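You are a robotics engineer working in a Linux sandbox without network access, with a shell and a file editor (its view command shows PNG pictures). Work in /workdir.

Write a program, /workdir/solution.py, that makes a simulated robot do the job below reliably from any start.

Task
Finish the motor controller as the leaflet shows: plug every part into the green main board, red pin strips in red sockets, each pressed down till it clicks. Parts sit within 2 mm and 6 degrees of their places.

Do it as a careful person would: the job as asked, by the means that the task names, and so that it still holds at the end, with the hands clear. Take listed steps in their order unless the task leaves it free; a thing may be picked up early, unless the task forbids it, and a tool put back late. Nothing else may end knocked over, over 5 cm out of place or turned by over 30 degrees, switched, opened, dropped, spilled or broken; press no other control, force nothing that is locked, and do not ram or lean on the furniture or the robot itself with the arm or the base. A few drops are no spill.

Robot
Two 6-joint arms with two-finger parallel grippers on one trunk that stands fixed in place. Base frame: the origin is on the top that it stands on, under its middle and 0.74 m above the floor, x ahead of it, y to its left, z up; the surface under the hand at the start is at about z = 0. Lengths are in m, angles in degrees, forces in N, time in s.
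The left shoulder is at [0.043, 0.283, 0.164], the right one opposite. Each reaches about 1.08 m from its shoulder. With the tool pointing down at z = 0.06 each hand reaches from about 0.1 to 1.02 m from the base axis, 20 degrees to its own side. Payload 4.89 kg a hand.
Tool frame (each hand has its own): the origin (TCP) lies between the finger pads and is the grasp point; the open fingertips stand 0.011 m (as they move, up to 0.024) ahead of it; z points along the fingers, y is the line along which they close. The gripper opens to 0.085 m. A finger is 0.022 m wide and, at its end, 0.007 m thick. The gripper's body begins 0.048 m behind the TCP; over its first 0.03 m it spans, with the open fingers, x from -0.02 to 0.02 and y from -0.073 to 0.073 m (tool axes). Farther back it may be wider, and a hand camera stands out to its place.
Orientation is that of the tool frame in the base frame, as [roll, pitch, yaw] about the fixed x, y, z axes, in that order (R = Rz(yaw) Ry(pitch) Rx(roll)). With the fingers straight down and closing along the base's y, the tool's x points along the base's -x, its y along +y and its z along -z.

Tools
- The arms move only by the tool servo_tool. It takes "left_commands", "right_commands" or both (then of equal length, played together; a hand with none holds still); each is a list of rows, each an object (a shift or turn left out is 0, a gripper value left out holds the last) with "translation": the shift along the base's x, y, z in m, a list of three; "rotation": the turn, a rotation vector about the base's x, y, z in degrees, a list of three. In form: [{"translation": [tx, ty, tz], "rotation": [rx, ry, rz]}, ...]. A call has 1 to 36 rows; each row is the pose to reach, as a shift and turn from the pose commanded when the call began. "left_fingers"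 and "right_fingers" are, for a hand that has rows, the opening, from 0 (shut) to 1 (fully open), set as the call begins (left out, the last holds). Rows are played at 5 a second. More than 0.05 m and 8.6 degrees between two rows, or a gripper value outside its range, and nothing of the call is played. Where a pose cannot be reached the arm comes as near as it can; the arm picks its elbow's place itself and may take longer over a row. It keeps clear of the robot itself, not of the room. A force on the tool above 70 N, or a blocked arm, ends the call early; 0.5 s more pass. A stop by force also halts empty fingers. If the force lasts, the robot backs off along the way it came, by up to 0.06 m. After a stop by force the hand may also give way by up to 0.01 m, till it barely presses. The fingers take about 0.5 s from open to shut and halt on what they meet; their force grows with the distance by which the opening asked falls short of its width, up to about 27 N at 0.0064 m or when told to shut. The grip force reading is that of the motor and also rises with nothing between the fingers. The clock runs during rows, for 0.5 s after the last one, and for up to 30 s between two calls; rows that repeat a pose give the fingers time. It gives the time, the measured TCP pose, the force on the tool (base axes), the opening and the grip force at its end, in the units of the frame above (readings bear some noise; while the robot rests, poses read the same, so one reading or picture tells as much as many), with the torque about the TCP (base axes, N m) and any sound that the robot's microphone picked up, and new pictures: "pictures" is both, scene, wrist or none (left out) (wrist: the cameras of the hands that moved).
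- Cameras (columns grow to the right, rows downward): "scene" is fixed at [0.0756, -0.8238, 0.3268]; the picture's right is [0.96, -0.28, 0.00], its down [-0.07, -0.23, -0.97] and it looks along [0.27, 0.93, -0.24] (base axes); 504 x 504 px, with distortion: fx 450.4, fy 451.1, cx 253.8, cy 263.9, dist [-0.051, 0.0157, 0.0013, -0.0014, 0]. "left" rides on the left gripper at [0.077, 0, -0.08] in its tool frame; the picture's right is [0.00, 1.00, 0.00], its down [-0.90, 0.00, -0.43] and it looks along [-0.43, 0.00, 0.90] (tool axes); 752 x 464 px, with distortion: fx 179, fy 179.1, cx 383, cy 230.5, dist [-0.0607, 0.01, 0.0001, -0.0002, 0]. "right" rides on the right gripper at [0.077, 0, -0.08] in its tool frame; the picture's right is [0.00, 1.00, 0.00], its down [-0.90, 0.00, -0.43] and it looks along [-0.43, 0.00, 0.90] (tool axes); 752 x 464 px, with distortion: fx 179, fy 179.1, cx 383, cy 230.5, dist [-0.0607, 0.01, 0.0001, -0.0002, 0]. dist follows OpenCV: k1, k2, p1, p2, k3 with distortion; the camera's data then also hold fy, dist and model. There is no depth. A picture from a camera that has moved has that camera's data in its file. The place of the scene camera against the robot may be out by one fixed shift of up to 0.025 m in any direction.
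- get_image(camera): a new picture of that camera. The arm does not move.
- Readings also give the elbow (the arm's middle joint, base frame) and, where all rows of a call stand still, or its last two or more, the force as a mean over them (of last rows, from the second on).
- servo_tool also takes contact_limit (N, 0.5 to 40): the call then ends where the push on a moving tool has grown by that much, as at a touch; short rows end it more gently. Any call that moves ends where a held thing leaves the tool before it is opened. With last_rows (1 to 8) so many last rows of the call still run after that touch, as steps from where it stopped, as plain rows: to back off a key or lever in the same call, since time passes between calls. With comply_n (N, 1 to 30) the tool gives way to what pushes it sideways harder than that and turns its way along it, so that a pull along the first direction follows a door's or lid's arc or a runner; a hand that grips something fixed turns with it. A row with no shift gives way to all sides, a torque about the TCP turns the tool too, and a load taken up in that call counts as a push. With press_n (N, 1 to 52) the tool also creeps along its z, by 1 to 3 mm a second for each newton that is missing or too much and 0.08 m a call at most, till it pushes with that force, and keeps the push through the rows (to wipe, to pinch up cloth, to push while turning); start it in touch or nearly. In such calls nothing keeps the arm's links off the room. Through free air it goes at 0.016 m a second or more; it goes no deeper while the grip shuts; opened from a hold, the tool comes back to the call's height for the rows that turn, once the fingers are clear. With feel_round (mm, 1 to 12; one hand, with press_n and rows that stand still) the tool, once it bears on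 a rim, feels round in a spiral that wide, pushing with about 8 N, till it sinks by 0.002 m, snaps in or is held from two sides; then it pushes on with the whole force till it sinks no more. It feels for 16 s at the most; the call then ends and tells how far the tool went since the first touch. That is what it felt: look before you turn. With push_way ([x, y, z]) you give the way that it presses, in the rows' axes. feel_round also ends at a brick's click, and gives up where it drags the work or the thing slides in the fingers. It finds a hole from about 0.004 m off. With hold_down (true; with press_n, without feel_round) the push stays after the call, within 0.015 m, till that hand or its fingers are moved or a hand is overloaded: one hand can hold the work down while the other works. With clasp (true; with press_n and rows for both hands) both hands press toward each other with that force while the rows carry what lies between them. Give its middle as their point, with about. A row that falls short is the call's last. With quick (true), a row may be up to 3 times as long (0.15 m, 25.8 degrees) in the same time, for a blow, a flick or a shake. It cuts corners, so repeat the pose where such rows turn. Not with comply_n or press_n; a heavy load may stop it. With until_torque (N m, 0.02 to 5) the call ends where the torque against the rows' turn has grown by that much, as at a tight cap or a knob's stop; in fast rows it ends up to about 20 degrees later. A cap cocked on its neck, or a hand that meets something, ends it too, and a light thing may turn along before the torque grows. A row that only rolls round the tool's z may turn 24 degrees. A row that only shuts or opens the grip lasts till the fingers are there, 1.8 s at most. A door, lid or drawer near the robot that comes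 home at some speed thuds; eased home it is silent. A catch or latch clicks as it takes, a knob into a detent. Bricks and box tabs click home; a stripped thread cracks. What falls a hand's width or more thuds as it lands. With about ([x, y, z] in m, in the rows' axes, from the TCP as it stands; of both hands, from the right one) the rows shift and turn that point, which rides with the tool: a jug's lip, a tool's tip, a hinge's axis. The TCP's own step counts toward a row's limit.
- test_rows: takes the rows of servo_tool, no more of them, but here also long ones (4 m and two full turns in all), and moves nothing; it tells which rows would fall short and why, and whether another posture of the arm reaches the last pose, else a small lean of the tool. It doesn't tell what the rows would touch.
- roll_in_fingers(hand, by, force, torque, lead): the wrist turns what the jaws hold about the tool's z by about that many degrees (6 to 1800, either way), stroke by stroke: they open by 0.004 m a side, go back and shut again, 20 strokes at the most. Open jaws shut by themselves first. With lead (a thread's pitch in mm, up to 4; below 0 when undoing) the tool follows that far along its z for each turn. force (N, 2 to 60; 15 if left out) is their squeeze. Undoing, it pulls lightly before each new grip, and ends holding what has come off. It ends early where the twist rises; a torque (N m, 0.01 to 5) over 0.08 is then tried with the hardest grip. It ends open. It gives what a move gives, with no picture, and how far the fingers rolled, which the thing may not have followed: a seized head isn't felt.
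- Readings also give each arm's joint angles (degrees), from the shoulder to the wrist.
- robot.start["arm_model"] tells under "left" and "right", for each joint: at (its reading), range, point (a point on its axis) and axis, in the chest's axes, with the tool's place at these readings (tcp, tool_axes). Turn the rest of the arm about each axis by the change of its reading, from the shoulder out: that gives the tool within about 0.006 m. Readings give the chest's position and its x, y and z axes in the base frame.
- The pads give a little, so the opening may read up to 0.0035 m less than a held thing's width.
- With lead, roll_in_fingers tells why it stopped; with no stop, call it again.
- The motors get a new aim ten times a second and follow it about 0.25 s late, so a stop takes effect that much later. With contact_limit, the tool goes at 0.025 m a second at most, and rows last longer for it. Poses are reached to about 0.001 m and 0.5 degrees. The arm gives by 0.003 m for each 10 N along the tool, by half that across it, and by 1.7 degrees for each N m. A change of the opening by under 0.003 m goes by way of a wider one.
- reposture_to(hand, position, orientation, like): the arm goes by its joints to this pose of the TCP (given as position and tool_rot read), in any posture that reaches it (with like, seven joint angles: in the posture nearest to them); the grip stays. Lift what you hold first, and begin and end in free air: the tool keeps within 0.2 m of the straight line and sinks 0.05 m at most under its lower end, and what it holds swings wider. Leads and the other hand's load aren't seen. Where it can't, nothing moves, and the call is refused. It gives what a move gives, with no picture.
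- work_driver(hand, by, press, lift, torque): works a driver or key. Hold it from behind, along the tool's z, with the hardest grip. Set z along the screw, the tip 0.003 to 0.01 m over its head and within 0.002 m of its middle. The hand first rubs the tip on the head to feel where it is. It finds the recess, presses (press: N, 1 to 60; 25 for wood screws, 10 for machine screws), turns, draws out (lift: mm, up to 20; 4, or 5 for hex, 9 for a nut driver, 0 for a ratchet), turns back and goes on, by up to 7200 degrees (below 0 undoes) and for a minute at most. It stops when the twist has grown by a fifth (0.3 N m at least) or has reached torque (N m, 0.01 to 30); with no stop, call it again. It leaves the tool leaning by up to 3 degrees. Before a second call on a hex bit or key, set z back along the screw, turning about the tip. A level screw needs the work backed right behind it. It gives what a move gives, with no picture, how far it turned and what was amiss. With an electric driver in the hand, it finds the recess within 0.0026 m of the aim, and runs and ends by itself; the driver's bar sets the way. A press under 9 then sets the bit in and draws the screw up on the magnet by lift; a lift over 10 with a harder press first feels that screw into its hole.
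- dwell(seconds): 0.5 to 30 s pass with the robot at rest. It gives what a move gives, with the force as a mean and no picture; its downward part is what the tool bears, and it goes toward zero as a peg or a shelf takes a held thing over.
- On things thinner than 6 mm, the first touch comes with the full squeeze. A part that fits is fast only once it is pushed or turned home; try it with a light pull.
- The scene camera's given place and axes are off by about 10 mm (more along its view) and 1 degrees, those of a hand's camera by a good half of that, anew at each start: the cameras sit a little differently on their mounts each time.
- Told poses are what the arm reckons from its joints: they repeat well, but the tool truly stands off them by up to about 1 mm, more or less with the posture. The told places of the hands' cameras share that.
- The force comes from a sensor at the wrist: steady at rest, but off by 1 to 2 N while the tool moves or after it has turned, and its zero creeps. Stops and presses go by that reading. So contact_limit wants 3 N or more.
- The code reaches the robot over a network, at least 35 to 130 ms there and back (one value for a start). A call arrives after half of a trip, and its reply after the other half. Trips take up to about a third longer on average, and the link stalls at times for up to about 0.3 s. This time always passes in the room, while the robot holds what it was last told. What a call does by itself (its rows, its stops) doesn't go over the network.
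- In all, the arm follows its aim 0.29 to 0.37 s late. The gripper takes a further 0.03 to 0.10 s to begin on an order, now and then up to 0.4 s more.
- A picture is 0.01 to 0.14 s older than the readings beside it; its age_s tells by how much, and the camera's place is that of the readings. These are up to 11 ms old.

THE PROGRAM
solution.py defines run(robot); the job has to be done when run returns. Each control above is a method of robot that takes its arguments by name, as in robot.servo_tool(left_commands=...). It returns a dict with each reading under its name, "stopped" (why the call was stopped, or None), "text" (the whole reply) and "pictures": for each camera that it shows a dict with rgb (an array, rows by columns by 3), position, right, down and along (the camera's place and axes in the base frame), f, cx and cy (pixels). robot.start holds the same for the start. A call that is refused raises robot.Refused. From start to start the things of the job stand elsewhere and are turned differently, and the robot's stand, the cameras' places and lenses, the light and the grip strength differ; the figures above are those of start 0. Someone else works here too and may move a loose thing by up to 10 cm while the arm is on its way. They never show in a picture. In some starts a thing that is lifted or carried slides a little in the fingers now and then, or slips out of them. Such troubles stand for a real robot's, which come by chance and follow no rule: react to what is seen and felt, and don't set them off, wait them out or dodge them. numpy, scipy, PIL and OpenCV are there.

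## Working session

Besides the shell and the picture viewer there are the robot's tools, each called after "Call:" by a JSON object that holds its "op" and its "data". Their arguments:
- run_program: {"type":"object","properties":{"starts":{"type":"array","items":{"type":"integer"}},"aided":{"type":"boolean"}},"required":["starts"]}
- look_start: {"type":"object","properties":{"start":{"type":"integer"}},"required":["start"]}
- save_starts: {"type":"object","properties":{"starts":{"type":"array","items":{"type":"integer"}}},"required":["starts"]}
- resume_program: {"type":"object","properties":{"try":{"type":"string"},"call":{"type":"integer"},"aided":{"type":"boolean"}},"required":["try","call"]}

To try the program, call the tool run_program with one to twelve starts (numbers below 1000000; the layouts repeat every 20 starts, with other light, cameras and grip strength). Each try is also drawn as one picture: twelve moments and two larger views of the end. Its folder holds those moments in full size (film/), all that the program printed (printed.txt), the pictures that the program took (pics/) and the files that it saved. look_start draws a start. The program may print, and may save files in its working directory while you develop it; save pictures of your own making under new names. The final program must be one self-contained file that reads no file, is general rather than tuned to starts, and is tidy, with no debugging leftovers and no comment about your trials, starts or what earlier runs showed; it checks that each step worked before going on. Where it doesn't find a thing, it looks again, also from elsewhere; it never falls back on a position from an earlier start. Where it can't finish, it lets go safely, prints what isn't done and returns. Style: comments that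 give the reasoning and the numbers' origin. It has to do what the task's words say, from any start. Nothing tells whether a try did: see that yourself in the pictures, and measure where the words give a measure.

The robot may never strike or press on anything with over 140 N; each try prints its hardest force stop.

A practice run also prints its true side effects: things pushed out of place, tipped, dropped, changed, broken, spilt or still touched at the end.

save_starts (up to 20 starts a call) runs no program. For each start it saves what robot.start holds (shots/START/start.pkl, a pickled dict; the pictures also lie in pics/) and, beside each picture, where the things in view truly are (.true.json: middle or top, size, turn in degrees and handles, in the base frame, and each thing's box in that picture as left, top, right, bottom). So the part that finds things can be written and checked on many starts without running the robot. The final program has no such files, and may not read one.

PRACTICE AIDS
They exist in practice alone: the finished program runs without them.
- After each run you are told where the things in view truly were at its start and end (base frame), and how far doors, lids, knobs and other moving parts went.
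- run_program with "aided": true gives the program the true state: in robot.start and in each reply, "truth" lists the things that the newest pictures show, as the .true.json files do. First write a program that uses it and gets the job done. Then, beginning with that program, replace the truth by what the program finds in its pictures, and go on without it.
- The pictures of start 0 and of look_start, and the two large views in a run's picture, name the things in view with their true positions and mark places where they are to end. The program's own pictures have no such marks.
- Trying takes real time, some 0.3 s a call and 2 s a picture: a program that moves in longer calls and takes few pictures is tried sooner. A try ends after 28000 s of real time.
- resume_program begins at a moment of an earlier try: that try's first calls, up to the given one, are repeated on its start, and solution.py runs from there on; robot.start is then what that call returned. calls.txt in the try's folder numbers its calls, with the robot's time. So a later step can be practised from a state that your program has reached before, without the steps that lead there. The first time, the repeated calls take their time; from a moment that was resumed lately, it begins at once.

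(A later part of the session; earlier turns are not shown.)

```bash
cd /workdir; wc -l src/*.py dev/*.py; cat dev/main.py; cat dev/lg.sh
```

```text
    99 src/00_head.py
   158 src/10_shapes.py
    28 src/15_kinds.py
   285 src/20_vision.py
   132 src/30_scene.py
   279 src/35_parts.py
   159 src/40_arms.py
   129 src/45_grasps.py
   175 src/50_bench.py
    97 src/55_planner.py
   227 src/60_job.py
    25 dev/arm.py
    44 dev/ba.py
    53 dev/collect.py
    10 dev/ed.py
    15 dev/geo.py
    59 dev/lib.py
    66 dev/main.py
    11 dev/t1.py
    11 dev/t10.py
     5 dev/t11.py
     6 dev/t12.py
    18 dev/t13.py
     4 dev/t14.py
     6 dev/t2.py
    11 dev/t3.py
     9 dev/t4.py
    13 dev/t5.py
    54 dev/t6.py
    14 dev/t7.py
     8 dev/t8.py
    36 dev/t9.py
    10 dev/t_cal.py
    19 dev/x.py
  2275 total
exec(open('/workdir/dev/lib.py').read())
import resource,traceback
LOG=open('log.txt','w',buffering=1);REC=[];G={'n':0,'t':0,'truth':[],'call':0}
def log(*a): print('[%d %.0f]'%(G['call'],G['t']),*a,file=LOG)
_print=print
def print(*a,**k):
    if 'file' not in k: log('PRINT',*a);a=('[%d]'%G['call'],*a)
    _print(*a,**k)
KNOWN=('time','left_','right_','chest','left joints','right joints')
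def extra(o): return [l[:150] for l in o['text'].split('\n') if l and not l.startswith(KNOWN)]
def r1(x): return np.round(x,1)
def fr(T): return '%s h%.1f l%.1f'%(r1(T[:3,3]),heading(T),lean(T))
def truth_of(kind,p,R=np.eye(3)):
    t=min((t for t in G['truth'] if kind in t['name']),key=lambda t:np.linalg.norm(np.array(t['centre'])*1e3-p),default=None)
    return '' if t is None else 'TRUE d%s y%d t%d'%(r1((np.array(t['centre'])*1e3-p)@R),t['yaw'],t['tilt'])
class Spy:
    def __init__(s,r): s.r=r;s.start=r.start;s.Refused=r.Refused
    def servo_tool(s,**k):
        o=s.r.servo_tool(**k);G['call']+=1;G['t']=o['time'];e=extra(o);opt={a:b for a,b in k.items() if a in('contact_limit','press_n','feel_round')}
        for h in ('left','right'):
            if h+'_commands' in k and (e or opt or k.get(h+'_fingers')==0): log('  ',h[0],opt or '',r1(np.array(o[h+'_position'])*1e3),'F',o[h+'_force'],'op %.1f'%(o[h+'_opening']*1e3),[x.replace('the force on the tool changed by as much as was asked','TOUCH').split('; the commanded')[0] for x in e] or '')
        return o
    def get_image(s,**k):
        o=s.r.get_image(**k);G['call']+=1;G['n']+=1;G['truth']=o.get('truth',[]);return o
def wrapped(owner,name,after=None,before=None):
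    f=owner[name] if isinstance(owner,dict) else getattr(owner,name)
    def g(*a,**k):
        if before: before(*a,**k)
        r=f(*a,**k)
        if after: after(r,*a,**k)
        return r
    owner.__setitem__(name,g) if isinstance(owner,dict) else setattr(owner,name,g)
def slim(x):
    if isinstance(x,View): return ('view',x.number,{k:getattr(x,k) for k in ('told','focal','centre','lens','size')},x.camera.mount,x.camera.gain,slim(x.hands))
    if isinstance(x,Sight): return slim(x.view)
    if isinstance(x,Shape): return ('shape',x.paint,x.low,x.high,x.round)
    if isinstance(x,Kind): return ('kind',x.name)
    if isinstance(x,(list,tuple)): return [slim(y) for y in x]
    return x
RECF=open('rec.pkl','wb')
def rec(tag,*a): pickle.dump((tag,G['call'],slim(a),G['truth']),RECF);RECF.flush()
def a_look(v,*a): v.number=G['call']
wrapped(Rig,'look',a_look)
def a_loc(r,view,kind,guess,things,frame,*a):
    raw,like=r;m=kind.shape.middle;R=frame[:3,:3];rec('locate',view,kind,guess,things,frame,*a);who=sys._getframe(2).f_code.co_name
    st={'check_load':R[:,0],'hand_over':(guess-view.pose)[:3,3]}.get(who,UP)
    log('  ',who,'like %.2f'%like,r1(drift(view,kind,guess,raw,st)@R),r1(turn_between(guess,raw)@R),truth_of(kind.name,apply(guess,m),R),'h%.0f l%.0f'%(heading(guess),lean(guess)))
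wrapped(globals(),'locate',a_loc)
def a_id(l,s,sights,place,things):
    k,f=s.fits[0];rec('identify',sights,place,things);log('  identify',r1(place),k.name,'like %.2f'%s.like,fr(l.pose)+' '+truth_of(k.name,l.place) if l else 'REJECTED')
wrapped(Album,'identify',a_id)
def a_yaw(y,S): rec('yaw',S);T=S[-1][1]@turn(z=y);log('  yaw',y)
for n in ('pin_yaw','hole_yaw'): wrapped(globals(),n,a_yaw)
def a_cal(T,c,S): log('cal',len(S),r1(step_between(pose(),c.mount)),fr(T),'rms %.2f'%c.res.std(),truth_of('main',T[:3,3]))
wrapped(globals(),'calibrate',a_cal,lambda c,S:rec('cal',S))
wrapped(Bench,'follow_board',lambda r,s,*a:log('  board',fr(s.board.pose)),lambda s,v,*a:rec('board',v,s.board.pose,[x.filled for x in s.board.sites]))
wrapped(Bench,'take_stock',lambda r,s,v:(rec('stock',v,s.things()),log('stock',len(s.hints),'mat',fr(s.mat),'leaf',fr(s.leaflet))))
def desc(c):
    f=c.grasp.frame;return '%s%s%.0f/%.0f%s'%(c.arm.side[0].upper(),'xyz'[abs(f[:3,1]).argmax()],c.grasp.width,tilt(f),r1(apply(c.tool,(0,0,tip_depth(c.grasp.width)))))+(' > '+desc(c.taker) if c.taker else '')
for n in ('for_lump','for_load'): wrapped(Planner,n,lambda c,*a,n=n:log(' ',n,c and '%s (%.1f)'%(desc(c),c.score)))
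wrapped(Job,'fill',before=lambda s,site,*a:log('FILL',site.kind.name,site.place))
_run=run
def run(robot):
    try: _run(Spy(robot))
    except Exception: log(traceback.format_exc());raise
    log('END cpu %.0f s, mem %d MB'%(time.process_time(),resource.getrusage(0).ru_maxrss/1024))
#!/bin/bash
# lg.sh run from-pattern count
awk -v p="$2" -v m="$3" '$0~p{f=1} f{print; if(++n>=m)exit}' /workdir/runs/$1/log.txt | sed "s/{'contact_limit': /{cl/; s/'press_n': /pn/; s/'feel_round': /fr/; s/  */ /g; s/\[ /[/g; s/ \]/]/g; s/locate //; s/shown/sh/; s/stopped in row . ([a-z]* hand): //" | cut -c1-${4:-150}
```

```bash
cd /workdir; cat src/60_job.py
```

```text
# ------------------------------------------------------------------ the job

TOUCH = 4                # N, safely above the force sensor's drift in motion
PUSH = 30                # N, enough for the stiffest socket
ATTEMPTS = 5             # at one socket before going on to the next


class Job:
    def __init__(self, robot):
        self.rig = Rig(robot)
        self.bench = Bench(self.rig)
        self.board = self.bench.board

    # ---- taking hold

    def close_on(self, choice, kind, part):
        """Goes the last bit to a grip, shuts the fingers and makes sure by their opening that they have the part."""
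        arm, goal = choice.arm, part @ choice.tool
        self.rig.go(arm, goal @ shift(z=2 - HOVER), goal, contact_limit=TOUCH + 1)
        if apart(goal, arm.pose)[0] > 2.5:
            raise Trouble("the fingers met something on their way to it")
        self.rig.grip(arm, 0)
        if abs(arm.opening - choice.grasp.width) > 2.2:
            raise Trouble("the fingers didn't get it as planned")
        # The pads centre and square the part; along them it stays where it was.
        x, _, z = (inv(arm.pose) @ goal)[:3, 3]
        arm.load = Load(kind, shift(x, 0, z) @ inv(choice.tool), arm.opening)

    def check_load(self, arm, view):
        """Follows the part if it has slid or swung between the pads."""
        load = arm.load
        if abs(arm.opening - load.width) > 2.2:
            raise Trouble("it has shifted in the fingers")
        guess = arm.pose @ load.pose
        seen, _ = locate(view, load.kind, guess, self.bench.things(), arm.pose, (2, 0.5, 2, 0.7, 5, 0.7), SHADE)
        # Less than 2 mm or 7 degrees is within the scatter of this look into the fingers' shade.
        slid = drift(view, load.kind, guess, seen, arm.pose[:3, 0]) @ arm.pose[:3, 2]
        swung = turn_between(guess, seen) @ arm.pose[:3, 1]
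        if abs(slid) > 2 or abs(swung) > 7:
            middle = apply(load.pose, load.kind.shape.middle)
            load.pose = shift(z=slid) @ shift(*middle) @ turn(y=swung * (abs(swung) > 7)) @ shift(*-middle) @ load.pose

    def pick(self, planner):
        """Finds a part for the socket and lifts it; returns the arm that has it."""
        kind = planner.site.kind
        lump = self.bench.find(kind)
        choice = planner.for_lump(lump)
        if not choice:
            raise Trouble("there is no room to grip it")
        arm = choice.arm
        planner.tried[arm, choice.grasp] += 1
        self.bench.travel(arm, lump.pose @ choice.tool @ shift(z=-HOVER), choice.grasp.width + 2 * PLAY)
        view = self.rig.look(arm)
        seen, likeness = locate(view, kind, lump.pose, self.bench.things(lump), pose(), (3, 3, 2, 0.3, 0.3, 4))
        moved = drift(view, kind, lump.pose, seen, UP)
        if likeness < 0.2 or np.linalg.norm(moved) > 5:
            raise Trouble("it no longer lies where it was")
        self.close_on(choice, kind, placed(seen, lump.place + moved) @ shift(*-kind.shape.middle))
        self.bench.lumps.remove(lump)
        self.rig.go(arm, shift(z=10) @ arm.aim, arm.raised(arm.aim))
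        self.check_load(arm, self.rig.look(arm))
        return arm

    def hand_over(self, planner, give):
        giver, take, load = give.arm, give.taker, give.arm.load
        part = planner.meeting({giver: give.tool, take.arm: take.tool})
        planner.tried[take.arm, take.grasp] += 1
        self.bench.travel(giver, part @ give.tool)
        self.bench.travel(take.arm, part @ take.tool @ shift(z=-100), take.grasp.width + 2 * PLAY, alone=False)
        self.rig.go(take.arm, part @ take.tool @ shift(z=-HOVER))
        view = self.rig.look(take.arm)
        part = giver.pose @ load.pose
        seen, likeness = locate(view, load.kind, part, self.bench.things(), giver.pose, (2, 2, 2, 0.5, 3, 0.5), SHADE)
        if likeness > 0.2:
            part = shift(*drift(view, load.kind, part, seen, (part - view.pose)[:3, 3])) @ part
        self.close_on(take, load.kind, part)
        take.arm.load.inspected = load.inspected
        self.let_go(giver, 100)
        self.bench.park(giver)
        self.check_load(take.arm, self.rig.look(take.arm))
        return take.arm

    def let_go(self, arm, back):
        arm.load = None
        self.rig.grip(arm, arm.opening + 2 * LET_GO)
        self.rig.go(arm, arm.aim @ shift(z=-8), arm.aim @ shift(z=-20), arm.aim @ shift(z=-back))

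    def inspect(self, arm):
        """Shows the part to the other hand's camera, side on from 47 mm, to read its yaw off pins or wire holes."""
        looker, load = self.rig.other(arm), arm.load
        closing = heading(inv(load.pose) @ turn(z=90))
        for place in self.bench.clear_places()[:100]:
            middle = shift(*place[:2], 175)
            eye = middle @ turn(x=45 * arm.sign) @ turn(z=-90 * arm.sign) @ DOWN
            way = [eye @ shift(-130, 0, -40), eye @ shift(-75, 0, 32 - looker.camera.mount[2, 3])]     # fingers under the part
            # The gap between the fingers faces the camera, give or take 30 degrees.
            tools = min(([middle @ turn(x=-45 * arm.sign) @ turn(z=half + yaw - closing) @ inv(load.pose) for yaw in (-30, 0, 30)]
                         for half in (0, 180)), key=lambda pair: sum(tilt(T) + 99 * (not self.bench.allows(arm, T)) for T in pair))
            if all(self.bench.allows(looker, T) for T in way) and all(self.bench.allows(arm, T) for T in tools):
                break
        else:
            raise Trouble("there is no place to look at it")
        self.bench.travel(arm, tools[0])
        self.bench.travel(looker, way[0], 0, alone=False)
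        self.rig.go(looker, way[1])
        shows = []
        for tool in tools:
            self.rig.go(arm, tool)
            shows.append((self.rig.look(looker), arm.pose @ load.pose))
        self.rig.go(looker, way[0])
        load.pose = load.pose @ turn(z=pin_yaw(shows) if load.kind.reversible else hole_yaw(shows))
        load.inspected = True

    # ---- plugging in

    def plug(self, arm, site):
        load, rig = arm.load, self.rig

        def above(height):
            return self.board.seat(site) @ shift(z=height) @ inv(load.pose)

        def to_go():
            return (arm.pose - above(0))[2, 3]

        def sight():
            view = rig.look(arm)
            self.bench.follow_board([view.masked((load.kind.shape, arm.pose @ load.pose))])
            self.check_load(arm, view)

        clicks = rig.clicks
        self.bench.travel(arm, above(40))
        sight()
        rig.go(arm, above(40), above(PIN + 7))
        for _ in range(3):
            sight()
            if span(above(0)[:3, 3], arm.pose[:3, 3]) > 5:
                raise Trouble("the board has moved")
            rig.go(arm, above(PIN + 5), above(-1), contact_limit=TOUCH)
            if rig.clicks == clicks and to_go() > 3.5:
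                rig.press(arm, 12, feel_round=2.5)
            if rig.clicks == clicks:
                rig.press(arm, PUSH)
            if rig.clicks > clicks or to_go() < 3.5:
                break
            rig.go(arm, shift(z=7) @ arm.aim)
        else:
            raise Trouble("its pins didn't find the socket")
        self.let_go(arm, 45)
        view = rig.look(arm)
        self.bench.follow_board([view])
        seat = self.board.seat(site)
        seen, likeness = locate(view, site.kind, seat, self.bench.things(), seat, (2, 2, 2, 1, 1, 4))
        if rig.clicks == clicks:
            if likeness < 0.1 or np.linalg.norm(drift(view, site.kind, seat, seen, UP)) > 3:
                raise Trouble("it doesn't stand in its socket")
            self.push_home(site)
        site.filled = True

    def push_home(self, site):
        """Presses a part that stands in its socket down with shut fingers, till it clicks or is as low as it can be."""
        shape, clicks = site.kind.shape, self.rig.clicks
        top = shape.high[(np.abs(shape.low + shape.high)[:, :2] < 10).all(1), 2].max()
        tools = [(arm, self.board.seat(site) @ tool_down(0, 0, top + tip_depth(0), yaw)) for arm in self.rig.arms
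                 for yaw in range(0, 360, 90)]
        arm, tool = min(tools, key=lambda pair: (not self.bench.allows(*pair), sum(apart(pair[0].aim, pair[1]))))
        self.bench.travel(arm, shift(z=12) @ tool, 0)
        self.rig.go(arm, tool, contact_limit=TOUCH)
        self.rig.press(arm, PUSH + 10)
        if self.rig.clicks == clicks and abs((arm.pose - tool)[2, 3]) > 1.3:
            raise Trouble("it doesn't go down into its socket")
        self.rig.go(arm, shift(z=30) @ tool)

    def set_down(self, arm):
        """Lays the held part on a clear place of the mat."""
        shape = arm.load.kind.shape
        for place in self.bench.clear_places():
            T = shift(*place - apply(arm.aim @ arm.load.pose, shape.middle)) @ arm.aim
            T = shift(z=MAT_TOP + 0.5 - min(shape.foot(T @ arm.load.pose), hand_shape(arm.opening, LET_GO).foot(T))) @ T
            if self.bench.allows(arm, T):
                self.bench.travel(arm, shift(z=15) @ T)
                self.rig.go(arm, T, contact_limit=TOUCH)
                return self.let_go(arm, HOVER)
        raise Trouble("there is no place to lay it down")

    def recover(self):
        """Ends with both hands empty and out of the way."""
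        for arm in sorted(self.rig.arms, key=lambda arm: arm.load is not None):
            if arm.load:
                self.set_down(arm)
            elif apart(arm.aim, arm.rest)[0] > 5:
                self.let_go(arm, HOVER)
            self.bench.park(arm)

    def fill(self, site):
        planner = Planner(self.bench, site)
        for attempt in range(ATTEMPTS):
            try:
                if self.upset:
                    self.recover()
                    self.bench.survey()
                    self.upset = False
                arm = self.pick(planner)
                for _ in range(5):
                    choice = planner.for_load(arm)
                    if choice.taker:
                        arm = self.hand_over(planner, choice)
                    elif site.kind.hides_yaw and not arm.load.inspected:
                        self.inspect(arm)
                    else:
                        return self.plug(arm, site)
                raise Trouble("no grip on it suits the socket")
            except Trouble as trouble:
                print(f"{site.kind.name}: {trouble}")
                self.upset = True

    def run(self):
        self.upset = False
        self.bench.learn(0)
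        for site in self.board.sites:
            self.fill(site)
        self.recover()


def run(robot):
    Job(robot).run()
```

```bash
cd /workdir; cat src/00_head.py src/10_shapes.py src/15_kinds.py
```

```text
import copy
import itertools
from collections import Counter
from dataclasses import dataclass, field
from functools import cache, cached_property, lru_cache

import cv2
import numpy as np
from scipy import ndimage
from scipy.optimize import least_squares
from scipy.spatial import ConvexHull
from scipy.spatial.transform import Rotation


# ------------------------------------------------------------------ poses
# Lengths are in mm and angles in degrees; a pose is a 4 x 4 matrix.

def pose(place=(0, 0, 0), axes=np.eye(3)):
    out = np.eye(4)
    out[:3, :3], out[:3, 3] = axes, place
    return out


def shift(x=0.0, y=0.0, z=0.0):
    return pose((x, y, z))


def turn(x=0.0, y=0.0, z=0.0):
    """The turn by a rotation vector."""
    return pose(axes=Rotation.from_rotvec([x, y, z], degrees=True).as_matrix())


def inv(T):
    return pose(-T[:3, 3] @ T[:3, :3], T[:3, :3].T)


def apply(T, points):
    return np.asarray(points, float) @ T[:3, :3].T + T[:3, 3]


def placed(T, place):
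    """The pose with the axes of T at another place."""
    return pose(place, T[:3, :3])


def turn_between(A, B):
    """The rotation vector, in the outer frame, that takes A's axes to B's."""
    return Rotation.from_matrix(B[:3, :3] @ A[:3, :3].T).as_rotvec(degrees=True)


def apart(A, B):
    """Distance and angle between two poses."""
    return np.linalg.norm(A[:3, 3] - B[:3, 3]), np.linalg.norm(turn_between(A, B))


def span(a, b):
    """The distance between two places, seen from above."""
    return np.hypot(a[0] - b[0], a[1] - b[1])


def nudged(T, step):
    """T after a step (shift, rotation vector) in its own axes."""
    return T @ shift(*step[:3]) @ turn(*step[3:])


def step_between(A, B):
    """The step for which nudged(A, step) is B."""
    D = inv(A) @ B
    return np.r_[D[:3, 3], turn_between(np.eye(4), D)]


def swing(a, b):
    """The rotation vector of the least turn that takes direction a to b."""
    axis = np.cross(a, b)
    size = np.linalg.norm(axis)
    return axis / max(size, 1e-9) * np.degrees(np.arctan2(size, np.dot(a, b)))


def heading(T):
    return np.degrees(np.arctan2(T[1, 0], T[0, 0]))


def lean(T):
    """The angle of the pose's z from upright."""
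    return np.degrees(np.arccos(np.clip(T[2, 2], -1, 1)))


def wrap(angle):
    return (angle + 180) % 360 - 180


UP = np.array([0.0, 0.0, 1.0])
DOWN = turn(y=180)      # the tool pointing down, its camera toward the robot


def tool_down(x, y, z, yaw=0.0):
    return shift(x, y, z) @ turn(z=yaw) @ DOWN


# ------------------------------------------------------------------ shapes
# Sizes and colours are those of the kit, as close pictures of it show them.

PAINTS = dict(
    wood=(190, 165, 125), mat=(126, 133, 142), pink=(200, 150, 160), paper=(185, 185, 182), plate=(70, 70, 75),
    green=(50, 125, 75), red=(175, 65, 62), blue=(55, 90, 175), rose=(140, 80, 86), slate=(76, 90, 140),
    purple=(86, 66, 112), navy=(68, 82, 134), fins=(50, 76, 126), black=(60, 60, 63), hole=(58, 50, 50),
    orange=(186, 118, 80), yellow=(180, 156, 66), white=(192, 191, 190), tan=(160, 140, 110),
    steel=(145, 141, 132), gold=(125, 110, 80), ink=(122, 122, 118))
PAINT = {name: number for number, name in enumerate(PAINTS)}
CORNERS = np.array(list(itertools.product((0, 1), repeat=3)))


def block(paint, size, z, at=((0, 0),)):
    """Upright boxes of one size (x, y), or cylinders if the size is one diameter."""
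    half = np.ones(2) * size / 2
    return [(PAINT[paint], np.r_[p - half, z[0]], np.r_[p + half, z[1]], np.isscalar(size))
            for p in np.array(at, float).reshape(-1, 2)]


def grid(xs, ys):
    return list(itertools.product(np.atleast_1d(xs), np.atleast_1d(ys)))


def row(count, pitch=2.54):
    return (np.arange(count) - (count - 1) / 2) * pitch


class Shape:
    """A rigid thing made of painted boxes and cylinders."""

    def __init__(self, *blocks):
        self.solids = sum(blocks, [])
        self.paint, self.low, self.high, self.round = map(np.array, zip(*self.solids))
        self.corners = self.low[:, None] + CORNERS * (self.high - self.low)[:, None]
        self.middle = (self.low.min(0) + self.high.max(0)) / 2
        self.size = self.high.max(0) - self.low.min(0)
        self.hull = self.middle + (CORNERS - 0.5) * self.size

    def moved(self, x, y):
        return [(paint, low + (x, y, 0), high + (x, y, 0), is_round) for paint, low, high, is_round in self.solids]

    @cached_property
    def sides(self):
        """The outward normals of the faces on which it can lie, the largest first."""
        hull = ConvexHull(self.corners.reshape(-1, 3))
        a, b, c = hull.points[hull.simplices.T]
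        return hull.equations[np.argsort(-np.linalg.norm(np.cross(b - a, c - a), axis=1)), :3]

    def foot(self, T):
        """The height of the lowest point."""
        return apply(T, self.corners)[..., 2].min()


# A socket's frame, and that of its part when seated, has the board's axes and
# lies in the middle of the pins, level with the socket's top.
PIN = 6.0                # length of all pins and blades
SOCKET = (-8.1, 0)       # from the green surface to the sockets' top
PRINT = (-0.1, 0.02)     # a mark on a socket's top


def strips_along_y(span):
    return (block("red", (4, 21.7), SOCKET, (-span / 2, 0)) + block("blue", (4, 21.7), SOCKET, (span / 2, 0))
            + block("hole", (1.1, 1.1), PRINT, grid(row(2, span), row(8))))


DRIVER_SOCKET = Shape(strips_along_y(12.7), block("navy", 6, (-8.1, -1.5)), block("steel", 5.8, (-1.5, -1.45)))
PROCESSOR_SOCKET = Shape(block("red", (39.5, 4), SOCKET, (0, 7.62)), block("blue", (39.5, 4), SOCKET, (0, -7.62)),
                         block("hole", (1.1, 1.1), PRINT, grid(row(15), row(2, 15.24))))
RADIO_SOCKET = Shape(strips_along_y(22))
RELAY_SOCKET = Shape(block("black", (3.9, 9.3), SOCKET, grid(row(2, 12.7), 0)))
FUSE_SOCKET = Shape(block("black", (17.8, 3.9), SOCKET))
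BUZZER_SOCKET = Shape(block("black", (3.9, 3.9), SOCKET, grid(row(2, 7.6), 0)))
TERMINAL_SOCKET = Shape(block("orange", (20.8, 8.6), SOCKET), block("hole", (18.2, 6), PRINT))
MOTOR_PLUG = Shape(block("white", (12, 6), (-8.1, -1.5)), block("tan", (10, 4), (-1.6, -1.48)))


def pin_strips(size, red_at, pins):
    """A red and a blue strip with their pins below and the solder dots above."""
    return (block("rose", size, (0, 4.2), red_at) + block("slate", size, (0, 4.2), np.negative(red_at))
            + block("gold", (0.6, 0.6), (-PIN, 0), pins) + block("white", (0.8, 0.8), (4.2, 4.7), pins))


def fuse(paint, first_digit):
    return Shape(block(paint, (18.3, 3.8), (0, 10.8)), block(paint, (19.1, 5.1), (10.8, 12.5)),
                 block("steel", (5.2, 0.7), (-PIN, 0), grid(row(2, 9.5), 0)),
                 block("paper", (first_digit, 3.4), (12.4, 12.52), (-1.5, 0)),
                 block("paper", (0.9, 3.4), (12.4, 12.52), grid((0.7, 2.4), 0)))


DRIVER = Shape(
    pin_strips((2.7, 20.3), (-6.35, 0), grid(row(2, 12.7), row(8))), block("purple", (15.5, 20.2), (2.5, 4.1)),
    block("white", (3.7, 3.7), (4.1, 5.8), (0, -7.6)),
    block("fins", (9, 9), (4.1, 6.8), (0, 1.55)), block("fins", (1.1, 9), (6.8, 15), grid(row(4, 2.63), 1.55)))
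PROCESSOR = Shape(
    pin_strips((38.1, 2.7), (0, 7.62), grid(row(15), row(2, 15.24))), block("navy", (43.3, 17.8), (2.5, 4.1)),
    block("steel", (8.9, 7.7), (4.1, 7.9), (-19.1, 0)), block("black", (7.5, 7.5), (4.1, 5.1), (1.9, 0)),
    block("paper", (3.8, 4.5), (4.1, 5.5), (13, 0)))
RADIO = Shape(
    pin_strips((2.7, 20.3), (-11, 0), grid(row(2, 22), row(8))), block("black", (24.6, 24), (2.5, 4.1)),
    block("steel", (15.8, 13.4), (4.1, 7.1), (0, -4.2)), block("ink", (14, 6.2), (4.1, 4.15), (-0.6, 8.1)))
RELAY = Shape(
    block("black", (22.7, 15.5), (0, 25)), block("gold", (0.8, 6.3), (-PIN, 0), grid(row(2, 12.6), 0)),
    block("ink", (15, 3.6), (24.9, 25.02), (0, 2.2)), block("ink", (17.5, 2.6), (24.9, 25.02), (0, -2.3)))
BUZZER = Shape(block("white", 14, (0, 11)), block("hole", 2.2, (10.9, 11.02)),
               block("steel", (0.7, 0.7), (-PIN, 0), grid(row(2, 7.6), 0)))
TERMINAL = Shape(block("orange", (20.9, 13), (0, 15.7)), block("orange", (17.3, 5), (-PIN, 0)),
                 block("hole", (3.4, 4.6), (15.6, 15.72), grid(row(4, 5.08), 0.55)),
                 block("steel", (3.4, 0.1), (8, 11.4), grid(row(4, 5.08), -6.5)))

MAT_TOP = 8.0            # heights above the table
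SOCKET_TOP = 33.1
BOARD_PLATES = Shape(block("plate", (200, 144), (MAT_TOP - SOCKET_TOP, -19)), block("green", (180, 124), (-9.7, -8.1)))
MOTOR_PLUGS = grid(row(4, 40), 52)


def holder(x, y, size, slot=(1, 1), slots_at=()):
    return Shape(block("pink", size, (MAT_TOP, 26.5), (x, y)), block("hole", slot, (26, 26.52), grid(np.add(x, slots_at), y)))


# The mat's frame lies on the table; its pink holders are part of it.
HOLDERS = [*(holder(x, 75, (9.5, 16)) for x in (-304, -251, -198, -145)),
           holder(-250, 0, (30, 12)), holder(-165, 0, (18.5, 16)),
           holder(170, 70, (20.5, 16), (1.8, 7.4), row(2, 12.6)), holder(245, 70, (25, 16), (18, 6), 0),
           holder(170, 0, (21, 16), (15.5, 1.6), 0), holder(245, 0, (21, 16), (15.5, 1.6), 0),
           holder(205, -70, (15.5, 16), (1.7, 1.7), row(2, 7.6))]
MAT = Shape(block("mat", (680, 340), (0, MAT_TOP)), block("paper", (102, 16), (MAT_TOP, MAT_TOP + 0.1), (-280, -155)),
            *(holder.solids for holder in HOLDERS))
TABLE = Shape(block("wood", (1080, 620), (-30, 0), (0, 20)))       # as far round the mat as a part may get
LEAFLET = Shape(block("paper", (310, 424), (-8, 0), (155, 0)))     # x runs up the slope from the foot
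LEAFLET_SLOPE = 60
TRUNK = Shape(block("plate", 156, (0, 20), grid(60, row(2, 840))),      # the arms' feet, shoulders and the post
              block("plate", 126, (0, 230), grid(60, row(2, 840))), block("plate", 110, (0, 700)))


def tip_depth(opening):
    """How far the fingertips stand ahead of the TCP: 11 mm when open, 24 when shut, on an arc between."""
    return np.sqrt(57.5 ** 2 - (opening / 2 - 5.5) ** 2) - 33


@lru_cache(64)
def hand_shape(opening, play=0.0):
    """The hand in the tool frame, with the room that each finger sweeps when it opens by play."""
    tip, inner, outer = tip_depth(opening), opening / 2, opening / 2 + play

    def pair(width, y0, y1, z):
        return block("black", (width, y1 - y0), z, grid(0, row(2, y0 + y1)))

    return Shape(pair(22, inner, outer + 7.5, (tip - 44, tip)),                    # pads
                 pair(18, inner + 7, outer + 12.5, (tip - 44, tip - 6)),           # their backs
                 pair(30, inner + 1, outer + 34, (tip - 62, tip - 40)),            # knuckles
                 pair(40, min(inner + 1, 12), 73, (-84, tip - 58)),                # links
                 block("black", (40, 88), (-110, -48)),                            # palm
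                 block("black", 78, (-290, -107)),                                 # body and wrist
                 block("black", (30, 36), (-130, -91), (-42, 0)),                  # cable box
                 block("black", (70, 40), (-136, -88), (72, 0)))                   # camera and bracket


@dataclass(eq=False)
class Kind:
    """One kind of part."""
    name: str
    shape: Shape
    socket: Shape
    places: list             # of its sockets on the board
    handles: list            # the blocks by which it may be gripped, the widest first
    unease: tuple            # what a grip across its x, and one across its y, takes off a plan's score
    hides_yaw: bool = False  # whether only a look from the side tells for sure how it is turned
    reversible: bool = False  # whether it is the same after half a turn


FUSE_HANDLE = block("black", (18.8, 4.4), (0, 12.5))

# In the leaflet's order.
KINDS = [
    Kind("stepper driver", DRIVER, DRIVER_SOCKET, grid(row(4, 40), 33),
         block("black", (15.5, 20.3), (0, 4.2)) + block("black", (9, 9), (6.5, 15), (0, 1.55)), (0, 0.6)),
    Kind("processor board", PROCESSOR, PROCESSOR_SOCKET, [(-48, -5)], block("black", (45.2, 17.8), (0, 4.2), (-1, 0)), (2.5, 0)),
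    Kind("radio module", RADIO, RADIO_SOCKET, [(14, -5)], block("black", (24.6, 24), (0, 4.2)), (0, 0.6)),
    Kind("relay", RELAY, RELAY_SOCKET, [(60, -5)], block("black", (23, 15.6), (0, 25)), (0, 0.3)),
    Kind("red blade fuse", fuse("red", 1.1), FUSE_SOCKET, [(-58, -42)], FUSE_HANDLE, (0.6, 0), reversible=True),
    Kind("yellow blade fuse", fuse("yellow", 1.7), FUSE_SOCKET, [(-16, -42)], FUSE_HANDLE, (0.6, 0), reversible=True),
    Kind("buzzer", BUZZER, BUZZER_SOCKET, [(17, -42)], block("black", 14, (4, 11)), (0, 0), hides_yaw=True, reversible=True),
    Kind("terminal block", TERMINAL, TERMINAL_SOCKET, [(50, -42)], block("black", (20.9, 13), (0, 15.7)), (0, 0.6), hides_yaw=True)]
```

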